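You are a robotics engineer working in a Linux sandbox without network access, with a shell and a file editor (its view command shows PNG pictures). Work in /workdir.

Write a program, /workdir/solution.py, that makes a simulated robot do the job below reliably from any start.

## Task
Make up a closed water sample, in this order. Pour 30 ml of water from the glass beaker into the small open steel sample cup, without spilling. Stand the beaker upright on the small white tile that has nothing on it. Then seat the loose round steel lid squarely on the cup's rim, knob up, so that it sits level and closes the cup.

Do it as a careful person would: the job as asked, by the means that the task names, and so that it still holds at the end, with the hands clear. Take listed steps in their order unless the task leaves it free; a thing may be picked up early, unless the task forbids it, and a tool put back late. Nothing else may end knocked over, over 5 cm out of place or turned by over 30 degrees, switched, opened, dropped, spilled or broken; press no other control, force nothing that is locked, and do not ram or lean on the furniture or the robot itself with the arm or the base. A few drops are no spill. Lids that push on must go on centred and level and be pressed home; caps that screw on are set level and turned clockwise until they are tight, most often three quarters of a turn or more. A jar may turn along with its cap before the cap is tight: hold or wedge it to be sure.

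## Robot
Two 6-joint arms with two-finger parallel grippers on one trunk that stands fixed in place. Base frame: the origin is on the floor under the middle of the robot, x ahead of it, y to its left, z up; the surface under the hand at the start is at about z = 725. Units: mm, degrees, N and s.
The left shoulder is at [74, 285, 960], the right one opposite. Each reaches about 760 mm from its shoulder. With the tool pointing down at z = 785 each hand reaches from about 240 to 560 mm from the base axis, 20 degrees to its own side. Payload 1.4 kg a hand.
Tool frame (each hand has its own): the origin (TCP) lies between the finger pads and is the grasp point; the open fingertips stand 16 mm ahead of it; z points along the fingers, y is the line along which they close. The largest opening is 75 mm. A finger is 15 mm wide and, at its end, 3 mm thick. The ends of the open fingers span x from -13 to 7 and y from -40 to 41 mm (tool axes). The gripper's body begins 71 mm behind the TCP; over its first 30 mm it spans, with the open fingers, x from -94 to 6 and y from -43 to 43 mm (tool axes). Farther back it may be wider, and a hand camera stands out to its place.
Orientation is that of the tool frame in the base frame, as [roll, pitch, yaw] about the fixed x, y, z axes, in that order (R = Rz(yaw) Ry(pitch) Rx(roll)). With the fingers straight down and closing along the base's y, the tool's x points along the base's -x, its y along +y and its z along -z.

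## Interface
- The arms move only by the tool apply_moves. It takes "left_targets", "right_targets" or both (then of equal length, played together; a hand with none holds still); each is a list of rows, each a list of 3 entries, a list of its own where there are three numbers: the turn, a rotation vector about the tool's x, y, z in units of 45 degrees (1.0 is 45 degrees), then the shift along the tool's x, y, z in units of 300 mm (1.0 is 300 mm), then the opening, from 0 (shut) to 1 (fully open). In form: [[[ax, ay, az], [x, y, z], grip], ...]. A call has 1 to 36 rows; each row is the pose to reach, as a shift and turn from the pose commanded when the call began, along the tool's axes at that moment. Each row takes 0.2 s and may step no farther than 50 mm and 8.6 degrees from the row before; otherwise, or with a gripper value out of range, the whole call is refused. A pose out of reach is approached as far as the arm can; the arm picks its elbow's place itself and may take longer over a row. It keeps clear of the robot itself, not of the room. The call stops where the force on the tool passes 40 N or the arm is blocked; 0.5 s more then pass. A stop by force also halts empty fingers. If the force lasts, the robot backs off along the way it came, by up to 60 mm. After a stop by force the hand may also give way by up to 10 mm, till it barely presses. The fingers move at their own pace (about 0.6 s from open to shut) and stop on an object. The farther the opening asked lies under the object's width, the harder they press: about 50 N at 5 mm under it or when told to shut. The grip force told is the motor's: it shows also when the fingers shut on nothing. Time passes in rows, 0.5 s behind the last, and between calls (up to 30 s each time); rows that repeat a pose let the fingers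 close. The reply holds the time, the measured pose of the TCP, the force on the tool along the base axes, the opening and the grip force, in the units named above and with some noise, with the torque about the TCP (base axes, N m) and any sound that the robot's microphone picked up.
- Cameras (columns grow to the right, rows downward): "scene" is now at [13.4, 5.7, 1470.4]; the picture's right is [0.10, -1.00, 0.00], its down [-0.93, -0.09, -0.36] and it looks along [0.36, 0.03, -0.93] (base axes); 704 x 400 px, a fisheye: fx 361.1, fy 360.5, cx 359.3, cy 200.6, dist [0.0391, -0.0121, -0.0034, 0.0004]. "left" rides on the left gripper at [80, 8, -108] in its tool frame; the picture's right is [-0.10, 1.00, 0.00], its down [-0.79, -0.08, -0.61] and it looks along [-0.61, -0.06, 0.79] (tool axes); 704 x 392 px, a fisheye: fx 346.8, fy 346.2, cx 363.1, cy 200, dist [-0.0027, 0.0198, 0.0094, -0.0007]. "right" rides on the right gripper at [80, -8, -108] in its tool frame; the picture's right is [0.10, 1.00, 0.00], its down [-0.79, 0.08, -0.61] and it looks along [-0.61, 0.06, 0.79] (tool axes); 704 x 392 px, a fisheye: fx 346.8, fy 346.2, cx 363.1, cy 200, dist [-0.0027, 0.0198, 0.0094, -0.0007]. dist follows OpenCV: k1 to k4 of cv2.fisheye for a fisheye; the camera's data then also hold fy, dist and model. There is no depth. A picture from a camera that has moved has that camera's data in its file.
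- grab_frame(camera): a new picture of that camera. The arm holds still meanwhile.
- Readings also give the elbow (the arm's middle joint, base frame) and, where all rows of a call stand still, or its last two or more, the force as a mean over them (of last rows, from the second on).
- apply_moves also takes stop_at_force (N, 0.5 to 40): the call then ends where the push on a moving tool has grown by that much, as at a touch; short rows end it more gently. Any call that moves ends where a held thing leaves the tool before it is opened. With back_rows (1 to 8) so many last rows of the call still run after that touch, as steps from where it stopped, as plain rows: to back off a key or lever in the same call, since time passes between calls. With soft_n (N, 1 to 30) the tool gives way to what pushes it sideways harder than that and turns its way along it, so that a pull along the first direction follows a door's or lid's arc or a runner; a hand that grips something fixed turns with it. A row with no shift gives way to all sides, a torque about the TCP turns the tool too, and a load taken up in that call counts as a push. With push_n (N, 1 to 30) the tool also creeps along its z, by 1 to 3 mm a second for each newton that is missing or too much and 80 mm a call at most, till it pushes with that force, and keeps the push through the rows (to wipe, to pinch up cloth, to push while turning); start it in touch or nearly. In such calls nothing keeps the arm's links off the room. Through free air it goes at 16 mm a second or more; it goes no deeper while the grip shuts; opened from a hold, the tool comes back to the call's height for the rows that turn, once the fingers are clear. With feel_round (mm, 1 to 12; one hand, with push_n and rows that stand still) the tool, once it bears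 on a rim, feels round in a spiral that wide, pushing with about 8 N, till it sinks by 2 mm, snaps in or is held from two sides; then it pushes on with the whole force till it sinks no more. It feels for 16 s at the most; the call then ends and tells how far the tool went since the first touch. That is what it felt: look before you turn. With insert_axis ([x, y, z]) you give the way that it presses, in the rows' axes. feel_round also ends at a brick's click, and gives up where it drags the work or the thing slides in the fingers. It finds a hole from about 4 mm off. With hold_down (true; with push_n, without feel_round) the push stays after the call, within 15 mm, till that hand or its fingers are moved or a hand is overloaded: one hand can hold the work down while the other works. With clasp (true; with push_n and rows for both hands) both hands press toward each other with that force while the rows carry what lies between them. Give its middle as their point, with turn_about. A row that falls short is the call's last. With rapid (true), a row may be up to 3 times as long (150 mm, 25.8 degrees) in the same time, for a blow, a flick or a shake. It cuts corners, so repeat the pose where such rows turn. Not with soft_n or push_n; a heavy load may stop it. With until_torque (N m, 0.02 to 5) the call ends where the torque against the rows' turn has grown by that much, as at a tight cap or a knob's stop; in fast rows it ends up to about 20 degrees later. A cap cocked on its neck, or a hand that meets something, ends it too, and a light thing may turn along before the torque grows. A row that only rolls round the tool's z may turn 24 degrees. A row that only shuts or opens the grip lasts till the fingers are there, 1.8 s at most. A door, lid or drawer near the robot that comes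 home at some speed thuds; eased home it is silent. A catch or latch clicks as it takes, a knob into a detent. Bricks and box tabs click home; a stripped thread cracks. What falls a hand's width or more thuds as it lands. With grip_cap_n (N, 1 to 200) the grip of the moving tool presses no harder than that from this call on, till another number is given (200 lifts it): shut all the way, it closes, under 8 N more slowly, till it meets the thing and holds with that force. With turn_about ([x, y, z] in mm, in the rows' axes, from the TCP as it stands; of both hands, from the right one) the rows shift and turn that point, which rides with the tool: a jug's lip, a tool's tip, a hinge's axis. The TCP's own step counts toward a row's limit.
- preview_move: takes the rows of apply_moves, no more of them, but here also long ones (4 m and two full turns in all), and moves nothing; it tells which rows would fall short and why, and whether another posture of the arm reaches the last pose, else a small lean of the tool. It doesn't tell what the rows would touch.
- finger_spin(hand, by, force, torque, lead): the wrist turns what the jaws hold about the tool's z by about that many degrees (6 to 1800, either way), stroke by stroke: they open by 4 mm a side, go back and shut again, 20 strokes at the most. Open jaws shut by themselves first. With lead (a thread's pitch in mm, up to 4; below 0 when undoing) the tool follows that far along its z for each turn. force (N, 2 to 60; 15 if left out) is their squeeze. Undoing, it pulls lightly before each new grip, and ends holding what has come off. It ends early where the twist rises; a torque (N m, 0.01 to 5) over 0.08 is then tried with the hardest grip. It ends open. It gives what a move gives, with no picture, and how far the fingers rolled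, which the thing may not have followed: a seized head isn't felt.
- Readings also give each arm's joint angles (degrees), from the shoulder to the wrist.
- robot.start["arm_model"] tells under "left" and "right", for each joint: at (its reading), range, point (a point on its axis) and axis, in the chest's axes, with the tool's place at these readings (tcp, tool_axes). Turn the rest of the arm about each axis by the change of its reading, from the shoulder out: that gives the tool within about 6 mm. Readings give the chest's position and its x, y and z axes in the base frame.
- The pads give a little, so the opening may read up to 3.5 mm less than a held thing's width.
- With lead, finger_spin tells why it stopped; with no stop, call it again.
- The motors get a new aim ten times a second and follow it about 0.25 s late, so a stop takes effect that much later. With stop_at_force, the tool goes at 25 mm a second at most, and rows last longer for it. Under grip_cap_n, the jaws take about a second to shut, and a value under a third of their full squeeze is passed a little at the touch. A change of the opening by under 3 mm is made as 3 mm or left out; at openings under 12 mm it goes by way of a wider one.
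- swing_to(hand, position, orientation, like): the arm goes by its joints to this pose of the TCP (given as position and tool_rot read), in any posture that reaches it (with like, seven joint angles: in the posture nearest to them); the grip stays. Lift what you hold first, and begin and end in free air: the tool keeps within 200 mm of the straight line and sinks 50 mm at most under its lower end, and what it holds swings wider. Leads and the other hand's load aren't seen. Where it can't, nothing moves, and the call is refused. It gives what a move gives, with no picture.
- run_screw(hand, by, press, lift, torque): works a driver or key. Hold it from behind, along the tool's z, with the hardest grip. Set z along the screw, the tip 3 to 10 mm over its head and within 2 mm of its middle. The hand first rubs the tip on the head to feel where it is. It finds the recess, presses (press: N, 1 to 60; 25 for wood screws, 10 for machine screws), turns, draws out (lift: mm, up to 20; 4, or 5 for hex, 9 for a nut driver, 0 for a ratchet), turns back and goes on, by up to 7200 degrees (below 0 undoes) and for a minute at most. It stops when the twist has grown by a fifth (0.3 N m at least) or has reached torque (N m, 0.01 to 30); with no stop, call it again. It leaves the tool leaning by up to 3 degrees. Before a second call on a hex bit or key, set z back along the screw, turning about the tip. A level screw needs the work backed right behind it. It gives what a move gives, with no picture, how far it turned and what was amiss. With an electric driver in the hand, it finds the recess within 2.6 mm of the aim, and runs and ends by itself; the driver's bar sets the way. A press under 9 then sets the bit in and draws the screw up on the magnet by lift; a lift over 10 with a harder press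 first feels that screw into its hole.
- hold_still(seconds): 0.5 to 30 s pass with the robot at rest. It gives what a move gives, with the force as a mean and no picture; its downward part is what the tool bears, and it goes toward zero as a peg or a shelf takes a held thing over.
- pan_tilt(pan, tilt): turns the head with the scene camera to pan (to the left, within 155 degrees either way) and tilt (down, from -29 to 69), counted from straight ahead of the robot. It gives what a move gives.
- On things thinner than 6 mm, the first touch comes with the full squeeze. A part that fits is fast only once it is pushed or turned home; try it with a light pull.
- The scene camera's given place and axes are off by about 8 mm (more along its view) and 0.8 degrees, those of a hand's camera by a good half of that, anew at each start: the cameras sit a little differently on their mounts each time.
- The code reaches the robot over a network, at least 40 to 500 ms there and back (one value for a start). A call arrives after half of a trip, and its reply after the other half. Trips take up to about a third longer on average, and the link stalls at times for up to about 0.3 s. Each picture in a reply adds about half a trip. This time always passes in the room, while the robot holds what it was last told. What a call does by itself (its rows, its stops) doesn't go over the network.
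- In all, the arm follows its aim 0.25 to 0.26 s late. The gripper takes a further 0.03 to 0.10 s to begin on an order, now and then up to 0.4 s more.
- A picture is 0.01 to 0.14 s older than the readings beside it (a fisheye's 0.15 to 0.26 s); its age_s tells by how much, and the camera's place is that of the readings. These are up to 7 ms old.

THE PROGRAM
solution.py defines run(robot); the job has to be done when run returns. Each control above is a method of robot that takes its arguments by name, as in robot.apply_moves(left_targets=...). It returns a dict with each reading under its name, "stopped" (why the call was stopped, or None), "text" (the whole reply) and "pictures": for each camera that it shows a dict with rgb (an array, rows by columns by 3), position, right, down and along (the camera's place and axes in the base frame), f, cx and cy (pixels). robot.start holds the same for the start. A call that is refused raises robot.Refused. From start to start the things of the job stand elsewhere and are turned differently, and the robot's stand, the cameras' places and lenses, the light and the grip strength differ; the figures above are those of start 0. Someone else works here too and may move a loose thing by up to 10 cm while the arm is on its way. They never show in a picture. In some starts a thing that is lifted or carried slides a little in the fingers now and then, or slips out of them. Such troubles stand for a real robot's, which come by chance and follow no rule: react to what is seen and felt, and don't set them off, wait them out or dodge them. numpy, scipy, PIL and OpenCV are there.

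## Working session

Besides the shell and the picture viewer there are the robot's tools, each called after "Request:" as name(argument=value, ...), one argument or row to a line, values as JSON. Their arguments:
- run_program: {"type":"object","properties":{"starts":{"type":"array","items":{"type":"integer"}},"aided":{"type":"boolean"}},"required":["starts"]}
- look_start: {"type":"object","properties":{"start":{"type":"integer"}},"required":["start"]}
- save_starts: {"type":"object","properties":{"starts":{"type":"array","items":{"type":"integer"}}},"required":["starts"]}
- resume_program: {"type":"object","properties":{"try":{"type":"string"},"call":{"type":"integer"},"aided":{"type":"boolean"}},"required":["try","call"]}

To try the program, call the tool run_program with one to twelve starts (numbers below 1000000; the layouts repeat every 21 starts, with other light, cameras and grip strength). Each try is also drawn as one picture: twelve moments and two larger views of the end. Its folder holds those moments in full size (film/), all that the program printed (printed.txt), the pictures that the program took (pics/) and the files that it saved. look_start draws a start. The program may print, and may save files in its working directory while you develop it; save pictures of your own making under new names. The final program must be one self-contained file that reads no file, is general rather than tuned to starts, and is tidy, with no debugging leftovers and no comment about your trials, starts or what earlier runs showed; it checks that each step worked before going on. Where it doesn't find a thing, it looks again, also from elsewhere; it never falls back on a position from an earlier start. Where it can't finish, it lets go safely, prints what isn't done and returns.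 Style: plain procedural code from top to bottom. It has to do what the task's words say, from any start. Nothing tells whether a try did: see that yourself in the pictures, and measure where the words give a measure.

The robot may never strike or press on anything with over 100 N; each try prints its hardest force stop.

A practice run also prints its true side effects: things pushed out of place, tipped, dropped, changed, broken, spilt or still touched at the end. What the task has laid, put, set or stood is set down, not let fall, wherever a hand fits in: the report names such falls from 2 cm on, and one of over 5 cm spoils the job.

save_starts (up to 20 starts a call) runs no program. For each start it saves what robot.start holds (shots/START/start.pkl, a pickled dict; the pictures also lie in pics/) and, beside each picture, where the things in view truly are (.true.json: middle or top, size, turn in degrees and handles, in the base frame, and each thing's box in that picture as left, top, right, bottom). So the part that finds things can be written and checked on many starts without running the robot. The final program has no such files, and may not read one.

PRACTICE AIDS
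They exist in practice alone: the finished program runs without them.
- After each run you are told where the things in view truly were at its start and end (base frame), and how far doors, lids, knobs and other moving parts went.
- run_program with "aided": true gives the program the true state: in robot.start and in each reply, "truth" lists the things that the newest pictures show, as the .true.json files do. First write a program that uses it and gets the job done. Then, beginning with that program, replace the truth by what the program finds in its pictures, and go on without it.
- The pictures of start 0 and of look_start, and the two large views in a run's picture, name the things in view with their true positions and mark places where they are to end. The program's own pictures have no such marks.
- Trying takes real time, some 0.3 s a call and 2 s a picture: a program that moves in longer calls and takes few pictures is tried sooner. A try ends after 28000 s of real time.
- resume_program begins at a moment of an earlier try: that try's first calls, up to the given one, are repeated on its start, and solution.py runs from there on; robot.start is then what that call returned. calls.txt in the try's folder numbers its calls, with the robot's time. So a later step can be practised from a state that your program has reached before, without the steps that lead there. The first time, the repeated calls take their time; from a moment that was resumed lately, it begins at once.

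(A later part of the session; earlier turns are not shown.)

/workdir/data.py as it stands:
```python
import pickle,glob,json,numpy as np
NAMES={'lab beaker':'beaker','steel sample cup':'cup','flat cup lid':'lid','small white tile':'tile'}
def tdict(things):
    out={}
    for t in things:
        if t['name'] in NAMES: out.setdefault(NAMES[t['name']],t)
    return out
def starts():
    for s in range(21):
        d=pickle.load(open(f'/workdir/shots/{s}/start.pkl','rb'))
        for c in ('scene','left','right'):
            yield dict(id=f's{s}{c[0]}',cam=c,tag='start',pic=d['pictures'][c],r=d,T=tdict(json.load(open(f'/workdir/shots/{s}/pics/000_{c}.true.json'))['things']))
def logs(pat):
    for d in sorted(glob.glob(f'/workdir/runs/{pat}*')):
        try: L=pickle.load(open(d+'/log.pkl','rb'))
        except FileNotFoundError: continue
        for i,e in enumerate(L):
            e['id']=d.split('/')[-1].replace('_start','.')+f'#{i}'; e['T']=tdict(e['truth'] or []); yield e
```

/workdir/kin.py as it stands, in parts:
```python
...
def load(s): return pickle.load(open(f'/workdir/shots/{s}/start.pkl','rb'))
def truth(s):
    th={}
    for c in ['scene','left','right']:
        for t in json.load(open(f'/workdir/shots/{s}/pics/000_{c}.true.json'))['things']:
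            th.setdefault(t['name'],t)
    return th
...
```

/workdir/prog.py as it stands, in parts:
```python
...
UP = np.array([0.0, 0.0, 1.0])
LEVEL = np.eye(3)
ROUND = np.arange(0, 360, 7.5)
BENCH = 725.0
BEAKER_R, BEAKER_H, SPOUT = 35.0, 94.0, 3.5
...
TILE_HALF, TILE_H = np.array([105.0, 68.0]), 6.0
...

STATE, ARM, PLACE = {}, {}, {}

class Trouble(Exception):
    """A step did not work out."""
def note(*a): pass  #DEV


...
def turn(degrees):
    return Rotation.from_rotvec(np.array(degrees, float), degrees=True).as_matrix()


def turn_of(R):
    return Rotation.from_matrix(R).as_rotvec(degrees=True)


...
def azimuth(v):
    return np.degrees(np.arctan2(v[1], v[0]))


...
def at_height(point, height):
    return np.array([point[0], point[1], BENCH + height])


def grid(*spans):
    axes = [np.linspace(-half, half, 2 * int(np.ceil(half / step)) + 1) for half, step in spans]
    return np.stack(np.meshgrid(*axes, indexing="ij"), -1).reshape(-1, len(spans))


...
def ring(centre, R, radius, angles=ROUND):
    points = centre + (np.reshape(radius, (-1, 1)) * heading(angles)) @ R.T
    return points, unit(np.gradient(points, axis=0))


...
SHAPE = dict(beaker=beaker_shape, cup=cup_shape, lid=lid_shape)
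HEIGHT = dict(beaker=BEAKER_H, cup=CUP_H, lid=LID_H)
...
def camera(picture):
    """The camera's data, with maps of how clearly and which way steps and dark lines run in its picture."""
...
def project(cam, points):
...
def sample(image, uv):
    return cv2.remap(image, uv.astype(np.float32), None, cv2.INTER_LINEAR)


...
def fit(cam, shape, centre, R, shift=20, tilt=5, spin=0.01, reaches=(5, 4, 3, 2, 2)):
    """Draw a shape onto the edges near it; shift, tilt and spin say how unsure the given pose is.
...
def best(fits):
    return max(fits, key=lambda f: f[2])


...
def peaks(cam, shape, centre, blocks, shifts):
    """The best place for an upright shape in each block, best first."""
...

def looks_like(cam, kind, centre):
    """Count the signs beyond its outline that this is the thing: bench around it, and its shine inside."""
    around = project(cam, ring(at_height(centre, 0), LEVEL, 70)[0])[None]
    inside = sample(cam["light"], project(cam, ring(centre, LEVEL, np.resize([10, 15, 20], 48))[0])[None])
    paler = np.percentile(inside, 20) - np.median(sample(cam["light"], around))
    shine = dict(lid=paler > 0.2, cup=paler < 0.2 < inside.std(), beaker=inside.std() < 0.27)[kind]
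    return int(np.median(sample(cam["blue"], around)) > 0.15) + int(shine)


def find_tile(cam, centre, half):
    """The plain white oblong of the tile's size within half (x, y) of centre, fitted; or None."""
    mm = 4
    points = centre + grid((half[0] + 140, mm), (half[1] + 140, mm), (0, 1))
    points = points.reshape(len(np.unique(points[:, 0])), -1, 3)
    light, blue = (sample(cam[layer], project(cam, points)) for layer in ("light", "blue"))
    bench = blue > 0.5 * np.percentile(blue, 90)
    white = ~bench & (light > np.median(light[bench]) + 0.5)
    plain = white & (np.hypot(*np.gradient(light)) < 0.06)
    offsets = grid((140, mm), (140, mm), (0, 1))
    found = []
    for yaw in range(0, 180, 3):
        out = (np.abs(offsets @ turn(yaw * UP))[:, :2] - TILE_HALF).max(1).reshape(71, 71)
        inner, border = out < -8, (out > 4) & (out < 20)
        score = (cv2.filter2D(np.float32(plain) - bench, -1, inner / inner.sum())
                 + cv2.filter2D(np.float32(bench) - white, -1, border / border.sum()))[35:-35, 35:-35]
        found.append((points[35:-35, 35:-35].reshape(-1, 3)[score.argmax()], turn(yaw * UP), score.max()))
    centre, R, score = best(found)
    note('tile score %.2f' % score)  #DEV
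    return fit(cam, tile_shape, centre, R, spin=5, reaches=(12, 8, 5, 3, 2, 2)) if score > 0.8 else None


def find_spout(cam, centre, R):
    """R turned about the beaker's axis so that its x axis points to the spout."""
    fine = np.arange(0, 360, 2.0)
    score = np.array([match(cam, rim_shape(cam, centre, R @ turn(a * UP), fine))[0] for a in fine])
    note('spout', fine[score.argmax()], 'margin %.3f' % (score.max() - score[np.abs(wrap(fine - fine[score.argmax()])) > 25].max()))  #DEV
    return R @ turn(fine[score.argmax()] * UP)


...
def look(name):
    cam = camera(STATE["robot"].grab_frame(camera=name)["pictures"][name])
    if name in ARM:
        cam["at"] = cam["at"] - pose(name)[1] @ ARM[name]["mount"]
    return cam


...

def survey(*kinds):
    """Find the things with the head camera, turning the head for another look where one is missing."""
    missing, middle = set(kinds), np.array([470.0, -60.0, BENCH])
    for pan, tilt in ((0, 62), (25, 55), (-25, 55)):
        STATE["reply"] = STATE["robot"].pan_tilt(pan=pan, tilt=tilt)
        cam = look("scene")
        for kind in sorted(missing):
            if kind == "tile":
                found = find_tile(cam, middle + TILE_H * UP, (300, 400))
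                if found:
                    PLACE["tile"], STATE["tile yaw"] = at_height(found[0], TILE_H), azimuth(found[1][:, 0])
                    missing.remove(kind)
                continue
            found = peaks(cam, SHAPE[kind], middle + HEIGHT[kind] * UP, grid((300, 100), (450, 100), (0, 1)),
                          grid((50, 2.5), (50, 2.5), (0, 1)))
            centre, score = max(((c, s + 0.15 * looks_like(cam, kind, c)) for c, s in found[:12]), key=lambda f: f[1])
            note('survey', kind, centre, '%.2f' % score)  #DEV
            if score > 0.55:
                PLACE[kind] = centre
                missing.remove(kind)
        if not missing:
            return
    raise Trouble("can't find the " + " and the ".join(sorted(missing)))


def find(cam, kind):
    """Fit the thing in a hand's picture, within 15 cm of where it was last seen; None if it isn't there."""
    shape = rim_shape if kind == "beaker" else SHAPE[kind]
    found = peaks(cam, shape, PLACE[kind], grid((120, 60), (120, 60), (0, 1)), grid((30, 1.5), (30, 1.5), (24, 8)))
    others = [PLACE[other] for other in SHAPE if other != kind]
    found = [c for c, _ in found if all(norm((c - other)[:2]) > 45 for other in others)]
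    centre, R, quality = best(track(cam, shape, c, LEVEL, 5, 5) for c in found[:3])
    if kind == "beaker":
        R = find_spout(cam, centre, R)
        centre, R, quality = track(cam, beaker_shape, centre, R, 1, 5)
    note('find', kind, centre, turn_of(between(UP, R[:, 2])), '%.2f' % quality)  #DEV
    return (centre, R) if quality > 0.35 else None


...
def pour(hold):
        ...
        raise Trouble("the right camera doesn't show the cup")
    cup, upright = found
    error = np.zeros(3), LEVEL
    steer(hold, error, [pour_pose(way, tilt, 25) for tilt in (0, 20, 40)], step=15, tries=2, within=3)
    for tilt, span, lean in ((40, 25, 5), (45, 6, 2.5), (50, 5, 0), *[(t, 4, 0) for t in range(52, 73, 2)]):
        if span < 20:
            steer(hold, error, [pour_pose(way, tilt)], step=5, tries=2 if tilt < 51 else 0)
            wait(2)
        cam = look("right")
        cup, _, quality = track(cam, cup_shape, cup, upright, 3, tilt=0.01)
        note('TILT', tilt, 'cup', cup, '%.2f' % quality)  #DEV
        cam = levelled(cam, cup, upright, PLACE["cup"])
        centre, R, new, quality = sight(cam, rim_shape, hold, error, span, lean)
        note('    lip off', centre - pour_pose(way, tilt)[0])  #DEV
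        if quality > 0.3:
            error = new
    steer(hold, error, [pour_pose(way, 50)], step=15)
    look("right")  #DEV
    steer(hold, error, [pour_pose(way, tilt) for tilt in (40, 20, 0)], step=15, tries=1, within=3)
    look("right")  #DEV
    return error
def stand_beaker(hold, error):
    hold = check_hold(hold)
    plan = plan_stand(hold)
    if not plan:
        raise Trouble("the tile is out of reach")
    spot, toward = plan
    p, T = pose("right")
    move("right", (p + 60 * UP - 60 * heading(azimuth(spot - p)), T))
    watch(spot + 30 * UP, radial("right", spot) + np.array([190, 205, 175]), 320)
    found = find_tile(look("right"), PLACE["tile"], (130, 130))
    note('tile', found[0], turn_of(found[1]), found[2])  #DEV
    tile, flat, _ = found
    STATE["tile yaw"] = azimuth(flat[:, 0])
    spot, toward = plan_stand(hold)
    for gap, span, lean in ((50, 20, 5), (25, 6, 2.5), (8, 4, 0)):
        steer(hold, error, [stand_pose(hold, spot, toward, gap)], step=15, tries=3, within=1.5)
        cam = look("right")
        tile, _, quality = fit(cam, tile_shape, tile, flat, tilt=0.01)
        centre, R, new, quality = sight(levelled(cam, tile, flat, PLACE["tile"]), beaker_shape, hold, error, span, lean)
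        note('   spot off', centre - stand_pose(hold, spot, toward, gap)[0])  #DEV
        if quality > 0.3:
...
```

View /workdir/view/s.png

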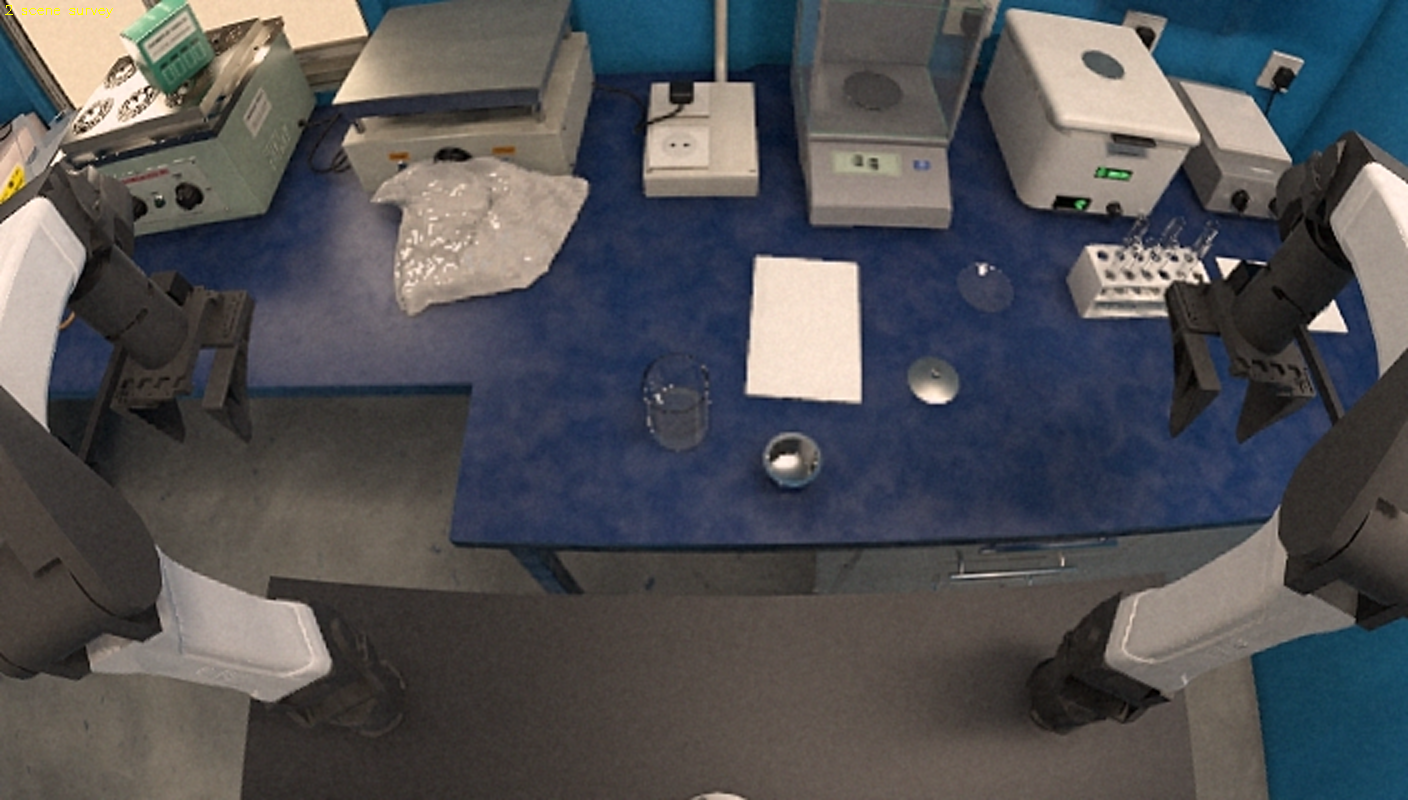

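Request:
save_starts(
  starts=[21,22,23,24,25,26,27,28,29,30,31,32,33,34,35,36,37,38,39,40],
)

```text
shots/21: start.pkl, pics/000_scene.true.json, pics/000_right.true.json, pics/000_left.true.json
shots/22: start.pkl, pics/000_scene.true.json, pics/000_right.true.json, pics/000_left.true.json
shots/23: start.pkl, pics/000_scene.true.json, pics/000_right.true.json, pics/000_left.true.json
shots/24: start.pkl, pics/000_scene.true.json, pics/000_right.true.json, pics/000_left.true.json
shots/25: start.pkl, pics/000_scene.true.json, pics/000_right.true.json, pics/000_left.true.json
shots/26: start.pkl, pics/000_scene.true.json, pics/000_right.true.json, pics/000_left.true.json
shots/27: start.pkl, pics/000_scene.true.json, pics/000_right.true.json, pics/000_left.true.json
shots/28: start.pkl, pics/000_scene.true.json, pics/000_right.true.json, pics/000_left.true.json
shots/29: start.pkl, pics/000_scene.true.json, pics/000_right.true.json, pics/000_left.true.json
shots/30: start.pkl, pics/000_scene.true.json, pics/000_right.true.json, pics/000_left.true.json
shots/31: start.pkl, pics/000_scene.true.json, pics/000_right.true.json, pics/000_left.true.json
shots/32: start.pkl, pics/000_scene.true.json, pics/000_right.true.json, pics/000_left.true.json
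shots/33: start.pkl, pics/000_scene.true.json, pics/000_right.true.json, pics/000_left.true.json
shots/34: start.pkl, pics/000_scene.true.json, pics/000_right.true.json, pics/000_left.true.json
shots/35: start.pkl, pics/000_scene.true.json, pics/000_right.true.json, pics/000_left.true.json
shots/36: start.pkl, pics/000_scene.true.json, pics/000_right.true.json, pics/000_left.true.json
shots/37: start.pkl, pics/000_scene.true.json, pics/000_right.true.json, pics/000_left.true.json
shots/38: start.pkl, pics/000_scene.true.json, pics/000_right.true.json, pics/000_left.true.json
shots/39: start.pkl, pics/000_scene.true.json, pics/000_right.true.json, pics/000_left.true.json
shots/40: start.pkl, pics/000_scene.true.json, pics/000_right.true.json, pics/000_left.true.json
```

```bash
cd /workdir; ls shots | wc -l; python3 - <<'E'
from kin import *
for s in range(41):
    try: th=truth(s)
    except Exception as e: continue
    print(s,*[f"{n[-6:]}={th[n]['centre'][:2]}" for n in ('lab beaker','steel sample cup','flat cup lid','small white tile') if n in th], load(s)['head pan, tilt']) if s in (0,21,1,22,2,23) else None
E
```

```text
41
0 beaker=[336.0, 38.0] le cup=[375.0, -151.0] up lid=[308.0, -347.0] e tile=[549.0, -67.0] [5.5, 68.8]
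1 beaker=[494.0, 205.0] le cup=[439.0, 44.0] up lid=[431.0, -223.0] e tile=[685.0, 3.0] [-0.7, 68.8]
2 beaker=[364.0, 92.0] le cup=[416.0, -163.0] up lid=[315.0, -360.0] e tile=[580.0, -168.0] [-18.0, 54.7]
21 beaker=[336.0, 38.0] le cup=[375.0, -151.0] up lid=[308.0, -347.0] e tile=[549.0, -67.0] [-22.8, 56.1]
22 beaker=[494.0, 205.0] le cup=[439.0, 44.0] up lid=[431.0, -223.0] e tile=[685.0, 3.0] [9.4, 48.5]
23 beaker=[364.0, 91.0] le cup=[416.0, -163.0] up lid=[315.0, -360.0] e tile=[580.0, -168.0] [-20.9, 66.4]
```

```bash
cd /workdir; sed -i 's/range(21)/range(41)/' data.py; cat > t_sur2.py <<'E'
from prog import *
from data import *
import itertools,time,pickle
from multiprocessing import Pool
def feats(cam,p):
    foot=at_height(p,0)
    a=project(cam,ring(foot+30*UP,LEVEL,75)[0])[None]
    ins=project(cam,np.concatenate([ring(at_height(p,h),LEVEL,r,ROUND[::4])[0] for r in(10,20,28) for h in (10,50,90)]))[None]
    ab=sample(cam['blue'],a); ib=sample(cam['blue'],ins); al=sample(cam['light'],a); il=sample(cam['light'],ins)
    ref=np.percentile(cam['blue'],90)
    return np.median(ab)/ref,np.percentile(ib,25)/ref,np.median(il)-np.median(al),il.std()
def job(e):
    cam=camera(e['pic']); t=np.array(e['T']['beaker']['centre'])
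    middle=np.array([470.0, -60.0, BENCH])
    C=peaks(cam, beaker_shape, middle + BEAKER_H * UP, grid((300, 100), (450, 100), (0, 1)),grid((50, 2.5), (50, 2.5), (0, 1)))
    return e['id'],[(c,s,np.hypot(*(c-t)[:2]),feats(cam,c)) for c,s in C[:15]]
if __name__=='__main__':
    E=[e for e in itertools.chain(logs('009'),logs('012'),starts()) if e['cam']=='scene' and 'beaker' in e['T']]
    R=Pool(2).map(job,E); pickle.dump(R,open('view/sur.pkl','wb'))
    f=lambda c:'%.2f (%4.0f,%4.0f) '%(c[1],*c[0][:2])+' '.join('%5.2f'%x for x in c[3])
    for id,C in R:
        good=[c for c in C if c[2]<30][:1]; bad=[c for c in C if c[2]>=30][0]
        print(id.ljust(9),f(good[0]) if good else '-'*40,'/',f(bad))
E
time python3 t_sur2.py
```

```text
009.21#0  0.40 ( 342,  58)  0.79  0.08  0.15  0.09 / 0.39 ( 808, -28) -0.35  0.76 -1.16  0.16
009.22#0  0.50 ( 495, 220)  0.73  0.28  0.12  0.12 / 0.34 ( 648,  88)  0.76 -0.09  1.13  0.13
009.23#0  0.47 ( 365, 100)  0.82  0.22  0.13  0.06 / 0.38 ( 795,  75)  0.33 -0.21  0.98  0.15
009.24#0  0.36 ( 400,  45)  0.91  0.38  0.13  0.10 / 0.38 ( 798, -95)  0.06  0.82 -1.06  0.21
009.25#0  0.39 ( 368, 110)  0.74  0.22  0.13  0.12 / 0.30 ( 490,-110)  0.67 -0.15  1.13  0.01
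009.26#0  0.52 ( 280, 268)  0.72  0.24  0.13  0.13 / 0.33 ( 352,  -2)  0.74  0.13  0.05  0.33
012.3#2   0.29 ( 395,  48)  0.87  0.17  0.14  0.10 / 0.37 ( 782, -90) -0.23  0.76 -1.08  0.21
s0s       0.45 ( 330,  45)  0.88  0.35  0.21  0.12 / 0.39 ( 535,-462)  0.30  0.05 -0.26  0.37
s1s       0.37 ( 485, 198)  0.76  0.28  0.12  0.12 / 0.33 ( 635,  62)  0.79 -0.06  1.10  0.21
s2s       0.46 ( 375,  85)  0.50  0.16  0.16  0.09 / 0.40 ( 805,-108) -0.04  0.46 -1.06  0.19
s3s       0.38 ( 398,  50)  0.46  0.09  0.17  0.11 / 0.38 ( 800, -88) -0.12  0.41 -1.11  0.19
s4s       0.60 ( 382, 142)  0.51  0.18  0.18  0.10 / 0.38 ( 730,  20) -0.02  0.46 -0.95  0.18
s5s       0.43 ( 278, 268)  0.43  0.11  0.18  0.13 / 0.38 ( 722,  10) -0.07  0.43 -0.96  0.19
s6s       0.57 ( 428, 218)  0.39  0.12  0.09  0.11 / 0.39 ( 818,-210) -0.06 -0.08 -0.02  0.21
s7s       0.53 ( 398, 172)  0.44  0.13  0.19  0.10 / 0.43 ( 715, 418) -0.00 -0.08  0.32  0.07
s8s       0.57 ( 525,  50)  0.84  0.32  0.22  0.11 / 0.37 ( 795, -90) -0.01  0.69 -1.06  0.22
s9s       0.37 ( 368,  18)  0.55  0.18  0.22  0.17 / 0.40 ( 770, -82)  0.02  0.50 -0.77  0.21
s10s      0.56 ( 515,  88)  0.99  0.31  0.20  0.13 / 0.38 ( 795, -88) -0.12  0.83 -1.08  0.20
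s11s      0.49 ( 320, 240)  0.70  0.25  0.20  0.11 / 0.31 ( 712,   0) -0.00  0.81 -0.94  0.17
s12s      0.50 ( 650, 182)  0.57  0.25  0.14  0.10 / 0.37 ( 622,-120)  0.46 -0.01  1.12  0.11
s13s      0.54 ( 428, 150)  0.45  0.17  0.16  0.09 / 0.33 ( 388,-265)  0.46 -0.01 -0.12  0.43
s14s      0.40 ( 430, 160)  0.88  0.24  0.21  0.15 / 0.37 ( 780,  12) -0.02  0.86 -0.38  0.18
s15s      0.56 ( 340, 172)  0.49  0.15  0.24  0.17 / 0.31 ( 802,-400) -0.04 -0.04 -0.36  0.25
s16s      0.48 ( 548, 192)  0.47  0.20  0.12  0.12 / 0.35 ( 318, 128)  0.44  0.06 -0.01  0.36
s17s      0.57 ( 440, 268)  0.41  0.16  0.11  0.10 / 0.42 ( 798,-128) -0.03 -0.04 -0.01  0.21
s18s      0.54 ( 415, -22)  0.49  0.19  0.17  0.10 / 0.41 ( 810,-102) -0.02  0.45 -1.14  0.20
s19s      0.49 ( 390, 105)  0.48  0.18  0.18  0.08 / 0.38 ( 798,-108) -0.01  0.46 -1.06  0.19
s20s      0.51 ( 410, 172)  0.79  0.25  0.20  0.10 / 0.40 ( 815, -48) -0.06  0.82 -1.09  0.20
s21s      0.33 ( 348,  52)  0.42  0.05  0.17  0.10 / 0.39 ( 552,-448)  0.32 -0.20  0.07  0.37
s22s      0.50 ( 492, 220)  0.46  0.17  0.14  0.12 / 0.36 ( 615,-112) -0.01 -0.03 -0.20  0.18
s23s      0.40 ( 370, 102)  0.46  0.06  0.23  0.17 / 0.50 ( 820,-495) -0.05 -0.08  0.06  0.28
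s24s      0.40 ( 400,  42)  0.68  0.28  0.21  0.10 / 0.38 ( 795, -95)  0.05  0.60 -1.03  0.20
s25s      0.44 ( 370, 112)  0.56  0.17  0.19  0.12 / 0.33 ( 728, -10) -0.08  0.54 -1.08  0.21
s26s      0.49 ( 282, 262)  0.47  0.17  0.17  0.11 / 0.41 ( 765,   8)  0.02  0.53 -1.12  0.21
s27s      0.52 ( 432, 220)  0.47  0.23  0.10  0.11 / 0.40 ( 735, -45)  0.07  0.51 -0.97  0.19
s28s      0.51 ( 382, 170)  0.90  0.18  0.22  0.13 / 0.39 ( 808, 168) -0.10 -0.11 -0.07  0.30
s29s      0.60 ( 518,  50)  0.58  0.19  0.23  0.13 / 0.38 ( 820, -15) -0.05 -0.09  0.37  0.06
s30s      0.45 ( 375,  18)  0.54  0.19  0.24  0.15 / 0.38 ( 798, -85) -0.01  0.51 -0.88  0.18
s31s      0.38 ( 522,  60)  0.55  0.22  0.18  0.12 / 0.38 ( 810,-120)  0.01  0.50 -1.09  0.21
s32s      0.56 ( 335, 268)  0.62  0.19  0.15  0.09 / 0.38 ( 540, -58) -0.08 -0.08 -0.36  0.26
s33s      0.43 ( 650, 152)  0.95  0.39  0.16  0.12 / 0.35 ( 690,-478)  0.16 -0.02  0.79  0.26
s34s      0.56 ( 430, 172)  0.52  0.22  0.14  0.13 / 0.39 ( 662,-478)  0.05  0.00 -0.09  0.48
s35s      0.60 ( 438, 155)  0.21  0.18  0.26  0.14 / 0.37 ( 740, -58)  0.38  0.04  0.76  0.09
s36s      0.43 ( 352, 190)  0.30  0.10  0.17  0.17 / 0.32 ( 665, -28) -0.04 -0.06 -0.21  0.16
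s37s      0.60 ( 535, 180)  0.93  0.44  0.13  0.12 / 0.45 ( 560, -60)  0.10  0.09 -0.55  0.52
s38s      0.57 ( 445, 250)  0.80  0.40  0.11  0.11 / 0.39 ( 330,  70)  0.84  0.27  0.06  0.36
s39s      0.48 ( 415,  -2)  0.48  0.13  0.19  0.10 / 0.40 ( 810, -85) -0.09  0.43 -1.07  0.19
s40s      0.45 ( 392, 115)  0.38  0.01  0.15  0.09 / 0.42 ( 802,-108) -0.23  0.36 -1.09  0.21
real	1m0.622s
user	1m47.222s
sys	0m1.543s
```

```bash
cd /workdir; python3 - <<'E'
import re
s=open('prog.py').read()
a=s.index('def looks_like'); b=s.index('def find_tile')
s=s[:a]+'''def looks_like(cam, kind, centre):
    """A bonus for the signs beyond its outline that this is the thing: bench around it, and its shine inside."""
    around = project(cam, ring(at_height(centre, 10), LEVEL, 70)[0])[None]
    heights = (10, 50, 90) if kind == "beaker" else (HEIGHT[kind],)
    inside = np.concatenate([ring(at_height(centre, h), LEVEL, np.resize([10, 15, 20], 48))[0] for h in heights])
    paler = sample(cam["light"], project(cam, inside)[None]) - np.median(sample(cam["light"], around))
    low, middle, spread = np.percentile(paler, 20), np.median(paler), paler.std()
    shine = dict(lid=low > 0.2, cup=low < 0.2 < spread, beaker=0.05 < middle < 0.4 and spread < 0.24)[kind]
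    bench = np.median(sample(cam["blue"], around)) > 0.15 * np.percentile(cam["blue"], 90)
    return 0.1 * bench + 0.1 * shine + 0.1 * (bench and shine)


'''+s[b:]
s=s.replace("max(((c, s + 0.15 * looks_like(cam, kind, c)) for c, s in found[:12]), key=lambda f: f[1])","max(((c, s + looks_like(cam, kind, c)) for c, s in found), key=lambda f: f[1])")
open('prog.py','w').write(s)
E
cat > t_sur3.py <<'E'
from prog import *
from data import *
import itertools,time,pickle
from multiprocessing import Pool
def job(e):
    cam=camera(e['pic']); line=e['id'].ljust(9)
    middle=np.array([470.0, -60.0, BENCH])
    for k in SHAPE:
        if k not in e['T']: line+=' | '+' '*35; continue
        t=np.array(e['T'][k]['centre'])
        C=peaks(cam, SHAPE[k], middle + HEIGHT[k] * UP, grid((300, 100), (450, 100), (0, 1)),grid((50, 2.5), (50, 2.5), (0, 1)))
        C=sorted([(s+looks_like(cam,k,c),s,c,np.hypot(*(c-t)[:2])) for c,s in C],key=lambda c:-c[0])
        g=[c for c in C if c[3]<35][:1]; b=[c for c in C if c[3]>=35][0]
        line+=f' | {k[0]} '+('%.2f %.2f'%g[0][:2] if g else '---------')+' / %.2f %.2f'%b[:2]+' (%3.0f,%4.0f)'%tuple(b[2][:2])+('!' if not g or g[0][0]<b[0]+.1 else ' ')
    return line
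if __name__=='__main__':
    E=[e for e in itertools.chain(logs('009'),logs('012'),starts()) if e['cam']=='scene']
    for l in Pool(2).map(job,E): print(l)
E
time python3 t_sur3.py
```

```text
009.21#0  | b 0.70 0.40 / 0.43 0.33 (788,  40)  | c 0.88 0.58 / 0.60 0.50 (298,-315)  | l 1.05 0.75 / 0.73 0.63 (400,-145) 
009.22#0  | b 0.80 0.50 / 0.56 0.26 (520, 232)  | c 0.78 0.48 / 0.60 0.50 (405,-198)  | l 0.97 0.67 / 0.69 0.39 (755,-428) 
009.23#0  | b 0.77 0.47 / 0.50 0.20 (592,-352)  | c 0.86 0.56 / 0.64 0.54 (295,-332)  | l 1.09 0.79 / 0.73 0.63 (438,-162) 
009.24#0  | b 0.66 0.36 / 0.57 0.27 (462,-272)! | c 0.86 0.56 / 0.58 0.48 (432,-255)  | l 0.97 0.67 / 0.67 0.37 (800,-498) 
009.25#0  | b 0.69 0.39 / 0.40 0.30 (490,-110)  | c 0.89 0.59 / 0.57 0.47 (262,-152)  | l 0.97 0.67 / 0.66 0.56 (335, -62) 
009.26#0  | b 0.82 0.52 / 0.43 0.33 (352,  -2)  | c 0.93 0.63 / 0.59 0.49 (428,-198)  | l 1.07 0.77 / 0.72 0.42 (608,-452) 
012.3#2   | b 0.59 0.29 / 0.45 0.35 (788,  72)  | c 0.83 0.53 / 0.56 0.46 (425,-250)  | l 0.96 0.66 / 0.64 0.34 (788,-488) 
s0s       | b 0.75 0.45 / 0.60 0.30 (672,-108)  | c 0.95 0.65 / 0.61 0.51 (285,-325)  | l 1.06 0.76 / 0.75 0.65 (392,-152) 
s1s       | b 0.67 0.37 / 0.44 0.14 (375,-315)  | c 0.81 0.51 / 0.61 0.51 (398,-212)  | l 0.73 0.43 / 0.68 0.58 (452,  42)!
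s2s       | b 0.76 0.46 / 0.47 0.17 (420, 102)  | c 0.99 0.69 / 0.64 0.54 (305,-355)  | l 1.07 0.77 / 0.73 0.63 (452,-180) 
s3s       | b 0.68 0.38 / 0.41 0.31 (790, -20)  | c 0.90 0.60 / 0.59 0.49 (428,-250)  | l 1.01 0.71 / 0.68 0.58 (350, -75) 
s4s       | b 0.90 0.60 / 0.55 0.25 (515,-228)  | c 0.97 0.67 / 0.59 0.29 (505,-380)  | l --------- / 0.70 0.60 (345, -35)!
s5s       | b 0.73 0.43 / 0.43 0.13 (310, -65)  | c 0.91 0.61 / 0.55 0.45 (420,-192)  | l 1.02 0.72 / 0.65 0.55 (340,  -5) 
s6s       | b 0.87 0.57 / 0.46 0.36 (520, -65)  | c 0.96 0.66 / 0.68 0.58 (315,-265)  | l 1.05 0.75 / 0.79 0.69 (440,  25) 
s7s       | b 0.83 0.53 / 0.62 0.32 (625,-280)  | c 1.05 0.75 / 0.70 0.60 (410,-278)  | l 1.08 0.78 / 0.78 0.68 (378, -42) 
s8s       | b 0.87 0.57 / 0.45 0.35 (795, -20)  | c 0.90 0.60 / 0.58 0.28 (590,-348)  | l 0.45 0.35 / 0.70 0.60 (425,-142)!
s9s       | b 0.67 0.37 / 0.55 0.25 (422,  18)  | c 1.01 0.71 / 0.71 0.61 (438,-250)  | l 1.01 0.71 / 0.75 0.65 (505,-172) 
s10s      | b 0.86 0.56 / 0.48 0.18 (615, 412)  | c 1.01 0.71 / 0.66 0.56 (470,-262)  | l 1.08 0.78 / 0.74 0.64 (385, -78) 
s11s      | b 0.79 0.49 / 0.57 0.27 (685, -62)  | c 0.87 0.57 / 0.61 0.51 (388,-225)  | l 1.02 0.72 / 0.69 0.39 (598,-455) 
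s12s      | b 0.80 0.50 / 0.52 0.22 (608, 170)  | c 0.94 0.64 / 0.67 0.57 (400,-208)  | l 1.07 0.77 / 0.74 0.64 (412,  28) 
s13s      | b 0.84 0.54 / 0.43 0.33 (388,-265)  | c 0.95 0.65 / 0.65 0.35 (362,-252)  | l 0.50 0.40 / 0.68 0.58 (395, -48)!
s14s      | b 0.70 0.40 / 0.56 0.26 (525,  80)  | c 1.00 0.70 / 0.67 0.57 (398,-220)  | l 1.08 0.78 / 0.74 0.64 (315, -60) 
s15s      | b 0.86 0.56 / 0.38 0.08 (270, 332)  | c 0.87 0.57 / 0.63 0.33 (365,-448)  | l --------- / 0.64 0.54 (252, -98)!
s16s      | b 0.78 0.48 / 0.59 0.29 (412, -18)  | c 0.92 0.62 / 0.56 0.26 (572,-208)  | l 0.37 0.27 / 0.73 0.63 (312, 125)!
s17s      | b 0.87 0.57 / 0.50 0.40 (808,  -2)  | c 0.91 0.61 / 0.45 0.35 (805, 365)  | l --------- / 0.71 0.61 (362,  95)!
s18s      | b 0.84 0.54 / 0.54 0.24 (285,-518)  | c 1.03 0.73 / 0.63 0.53 (352,-290)  | l 1.11 0.81 / 0.79 0.69 (442,-178) 
s19s      | b 0.79 0.49 / 0.45 0.15 (420, 120)  | c 0.94 0.64 / 0.64 0.54 (472,-310)  | l 1.04 0.74 / 0.74 0.64 (358,-110) 
s20s      | b 0.81 0.51 / 0.53 0.23 (428, 182)  | c 0.90 0.60 / 0.60 0.50 (332,-238)  | l 1.04 0.74 / 0.70 0.60 (385,  72) 
s21s      | b 0.63 0.33 / 0.49 0.19 (555,-300)  | c 0.90 0.60 / 0.63 0.53 (302,-318)  | l 1.03 0.73 / 0.77 0.67 (412,-148) 
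s22s      | b 0.80 0.50 / 0.52 0.22 (520, 232)  | c 0.80 0.50 / 0.47 0.37 (370,-228)  | l 0.52 0.22 / 0.68 0.58 (458,  65)!
s23s      | b 0.70 0.40 / 0.50 0.50 (820,-495)  | c 0.97 0.67 / 0.69 0.59 (300,-335)  | l 1.09 0.79 / 0.77 0.67 (440,-160) 
s24s      | b 0.70 0.40 / 0.47 0.37 (792,  70)  | c 0.91 0.61 / 0.54 0.44 (430,-255)  | l 0.93 0.63 / 0.71 0.61 (348, -85) 
s25s      | b 0.74 0.44 / 0.50 0.20 (228,-202)  | c 0.87 0.57 / 0.57 0.47 (265,-152)  | l 0.97 0.67 / 0.71 0.61 (340, -62) 
s26s      | b 0.79 0.49 / 0.46 0.36 (662,-338)  | c 0.90 0.60 / 0.61 0.51 (428,-198)  | l 1.11 0.81 / 0.73 0.43 (605,-458) 
s27s      | b 0.82 0.52 / 0.45 0.35 (748,  25)  | c 0.90 0.60 / 0.61 0.31 (422,-445)  | l 1.04 0.74 / 0.68 0.58 (442,  20) 
s28s      | b 0.81 0.51 / 0.51 0.21 (452,  68)  | c 1.05 0.75 / 0.67 0.57 (400,-275)  | l 0.95 0.65 / 0.74 0.64 (368, -45) 
s29s      | b 0.90 0.60 / 0.46 0.36 (782,  78)  | c 1.01 0.71 / 0.54 0.24 (320,-520)  | l 0.40 0.30 / 0.69 0.39 (512,  48)!
s30s      | b 0.75 0.45 / 0.57 0.27 (610,  52)  | c 0.84 0.54 / 0.67 0.57 (450,-265)  | l 1.09 0.79 / 0.67 0.57 (518,-180) 
s31s      | b 0.68 0.38 / 0.44 0.34 (810,  42)  | c 1.02 0.72 / 0.52 0.42 (480,-300)  | l 0.59 0.49 / 0.70 0.60 (392,-102)!
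s32s      | b 0.86 0.56 / 0.51 0.21 (472, 180)  | c 0.98 0.68 / 0.71 0.41 (398,-200)  | l 0.48 0.38 / 0.71 0.61 (402,  92)!
s33s      | b 0.73 0.43 / 0.55 0.25 (685, 165)  | c 0.87 0.57 / 0.54 0.44 (392,-242)  | l 1.01 0.71 / 0.71 0.61 (405,  -2) 
s34s      | b 0.86 0.56 / 0.54 0.24 (510,-220)  | c 0.95 0.65 / 0.62 0.32 (432,-395)  | l 1.05 0.75 / 0.73 0.63 (395, -28) 
s35s      | b 0.90 0.60 / 0.58 0.28 (520,  80)  | c 0.98 0.68 / 0.65 0.55 (402,-228)  | l 1.11 0.81 / 0.83 0.73 (318, -60) 
s36s      | b 0.73 0.43 / 0.41 0.31 (262, -80)  | c 0.94 0.64 / 0.55 0.25 (455,-395)  | l 0.81 0.51 / 0.74 0.64 (258, -78)!
s37s      | b 0.90 0.60 / 0.58 0.28 (485,-208)  | c 1.03 0.73 / 0.81 0.51 (408,-128)  | l 0.52 0.42 / 0.78 0.68 (318, 120)!
s38s      | b 0.87 0.57 / 0.49 0.39 (330,  70)  | c 0.94 0.64 / 0.59 0.49 (500,-235)  | l 0.59 0.49 / 0.80 0.50 (710,-415)!
s39s      | b 0.78 0.48 / 0.45 0.15 (282,-145)  | c 1.05 0.75 / 0.59 0.49 (352,-278)  | l 1.10 0.80 / 0.76 0.66 (442,-162) 
s40s      | b 0.75 0.45 / 0.61 0.31 (528,-335)  | c 0.99 0.69 / 0.70 0.60 (468,-310)  | l 1.10 0.80 / 0.73 0.63 (352,-108) 
real	2m13.280s
user	4m17.748s
sys	0m1.270s
```

```bash
cd /workdir; python3 - <<'E'
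s=open('prog.py').read()
a=s.index('def survey'); b=s.index('def find(cam')
s=s[:a]+'''def survey(*kinds):
    """Find the things with the head camera, turning the head for another look while one is in doubt."""
    middle, scores = np.array([470.0, -60.0, BENCH]), dict.fromkeys(kinds, 0)
    for pan, tilt in ((0, 62), (25, 55), (-25, 55)):
        doubtful = [kind for kind in kinds if scores[kind] < SURE[kind]]
        if not doubtful:
            break
        STATE["reply"] = STATE["robot"].pan_tilt(pan=pan, tilt=tilt)
        cam = look("scene")
        for kind in doubtful:
            if kind == "tile":
                centre, R, score = find_tile(cam, middle + TILE_H * UP, (300, 400), range(0, 180, 3))
            else:
                found = peaks(cam, SHAPE[kind], middle + HEIGHT[kind] * UP, grid((300, 100), (450, 100), (0, 1)),
                              grid((50, 2.5), (50, 2.5), (0, 1)))
                centre, R, score = best((c, LEVEL, s + looks_like(cam, kind, c)) for c, s in found)
            note('survey', kind, centre, '%.2f' % score)  #DEV
            if score > scores[kind]:
                scores[kind], PLACE[kind], YAW[kind] = score, centre, azimuth(R[:, 0])
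    missing = [kind for kind in kinds if scores[kind] < 0.8 * SURE[kind]]
    if missing:
        raise Trouble("can't find the " + " and the ".join(missing))


'''+s[b:]
s=s.replace('STATE, ARM, PLACE = {}, {}, {}','SURE = dict(beaker=0.68, cup=0.82, lid=0.9, tile=1.25)\n\nSTATE, ARM, PLACE, YAW = {}, {}, {}, {}')
s=s.replace('STATE["tile yaw"]','YAW["tile"]')
a=s.index('def find_tile'); b=s.index('def find_spout')
s=s[:a]+'''def find_tile(cam, centre, half, yaws):
    """The plainest white oblong of the tile's size within half (x, y) of centre: its place, turn and score."""
    mm = 4
    points = centre + grid((half[0] + 140, mm), (half[1] + 140, mm), (0, 1))
    points = points.reshape(len(np.unique(points[:, 0])), -1, 3)
    light, blue = (sample(cam[layer], project(cam, points)) for layer in ("light", "blue"))
    bench = blue > 0.5 * np.percentile(blue, 90)
    white = ~bench & (light > np.median(light[bench]) + 0.5)
    plain = white & (np.hypot(*np.gradient(light)) < 0.06)
    offsets = grid((140, mm), (140, mm), (0, 1))
    found = []
    for yaw in yaws:
        out = (np.abs(offsets @ turn(yaw * UP))[:, :2] - TILE_HALF).max(1).reshape(71, 71)
        inner, border = out < -8, (out > 4) & (out < 20)
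        score = (cv2.filter2D(np.float32(plain) - bench, -1, inner / inner.sum())
                 + cv2.filter2D(np.float32(bench) - white, -1, border / border.sum()))[35:-35, 35:-35]
        found.append((points[35:-35, 35:-35].reshape(-1, 3)[score.argmax()], turn(yaw * UP), score.max()))
    return best(found)


'''+s[b:]
s=s.replace('''    found = find_tile(look("right"), PLACE["tile"], (130, 130))
    note('tile', found[0], turn_of(found[1]), found[2])  #DEV
    tile, flat, _ = found
''','''    cam = look("right")
    tile, flat, score = find_tile(cam, PLACE["tile"], (130, 130), YAW["tile"] + np.arange(-30, 31, 3))
    tile, flat, quality = fit(cam, tile_shape, tile, flat, spin=5, reaches=(12, 8, 5, 3, 2, 2))
    note('tile', tile, turn_of(flat), '%.2f %.2f' % (score, quality))  #DEV
''')
open('prog.py','w').write(s)
E
```

```text
(no output)
```

Request:
run_program(
  starts=[3],
  aided=true,
)

```text
start 3: the program ran to its end; ended at 291 s after 191 calls; force stops 0; side effects: none; picture: runs/014_start3/film.png
truly, at the start (base frame, mm): lab beaker middle [397.0, 41.0, 772.0], turned 139.0 degrees; steel sample cup middle [332.0, -82.0, 746.0], turned 178.0 degrees; small white tile middle [530.0, -112.0, 728.0], turned 175.0 degrees; flat cup lid middle [451.0, -265.0, 737.0], turned 60.0 degrees; sixth sample cup rim top [332.0, -82.0, 766.0], turned 63.0 degrees; watch glass middle [590.0, -360.0, 730.0], turned -90.0 degrees; test tube middle [565.0, -513.0, 804.0], turned 161.0 degrees; napkin pack middle [669.0, 323.0, 776.0], turned -81.0 degrees; test tube middle [566.0, -543.0, 804.0], turned 161.0 degrees
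truly, at the end (base frame, mm): lab beaker middle [523.0, -114.0, 778.0], turned 153.0 degrees; steel sample cup middle [332.0, -83.0, 746.0], turned 175.0 degrees; small white tile middle [530.0, -112.0, 728.0], turned 175.0 degrees; flat cup lid middle [335.0, -84.0, 778.0], turned 102.0 degrees; sixth sample cup rim top [332.0, -83.0, 766.0], turned 60.0 degrees; test tube middle [565.0, -513.0, 804.0], turned 161.0 degrees; test tube middle [566.0, -543.0, 804.0], turned 161.0 degrees; test tube middle [568.0, -573.0, 804.0], turned 161.0 degrees; test tube middle [600.0, -541.0, 804.0], turned 147.0 degrees; test tube middle [575.0, -633.0, 804.0], turned 110.0 degrees; watch glass middle [590.0, -360.0, 730.0], turned -90.0 degrees; test tube middle [606.0, -601.0, 804.0], turned 111.0 degrees; test tube rack middle [590.0, -590.0, 762.0], turned -87.0 degrees
truly, parts that move: top drawer slides from 0 (shut) to 455 (open) mm: 0 at the start, 0 to 0 on the way, 0 at the end; lab balance tare button slides from 0 (shut) to 2 (open) mm: -0 at the start, -0 to -0 on the way, -0 at the end; second drawer slides from 0 (shut) to 455 (open) mm: 0 at the start, 0 to 0 on the way, 0 at the end; third drawer slides from 0 (shut) to 455 (open) mm: 0 at the start, 0 to 0 on the way, 0 at the end
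real 888 s
```

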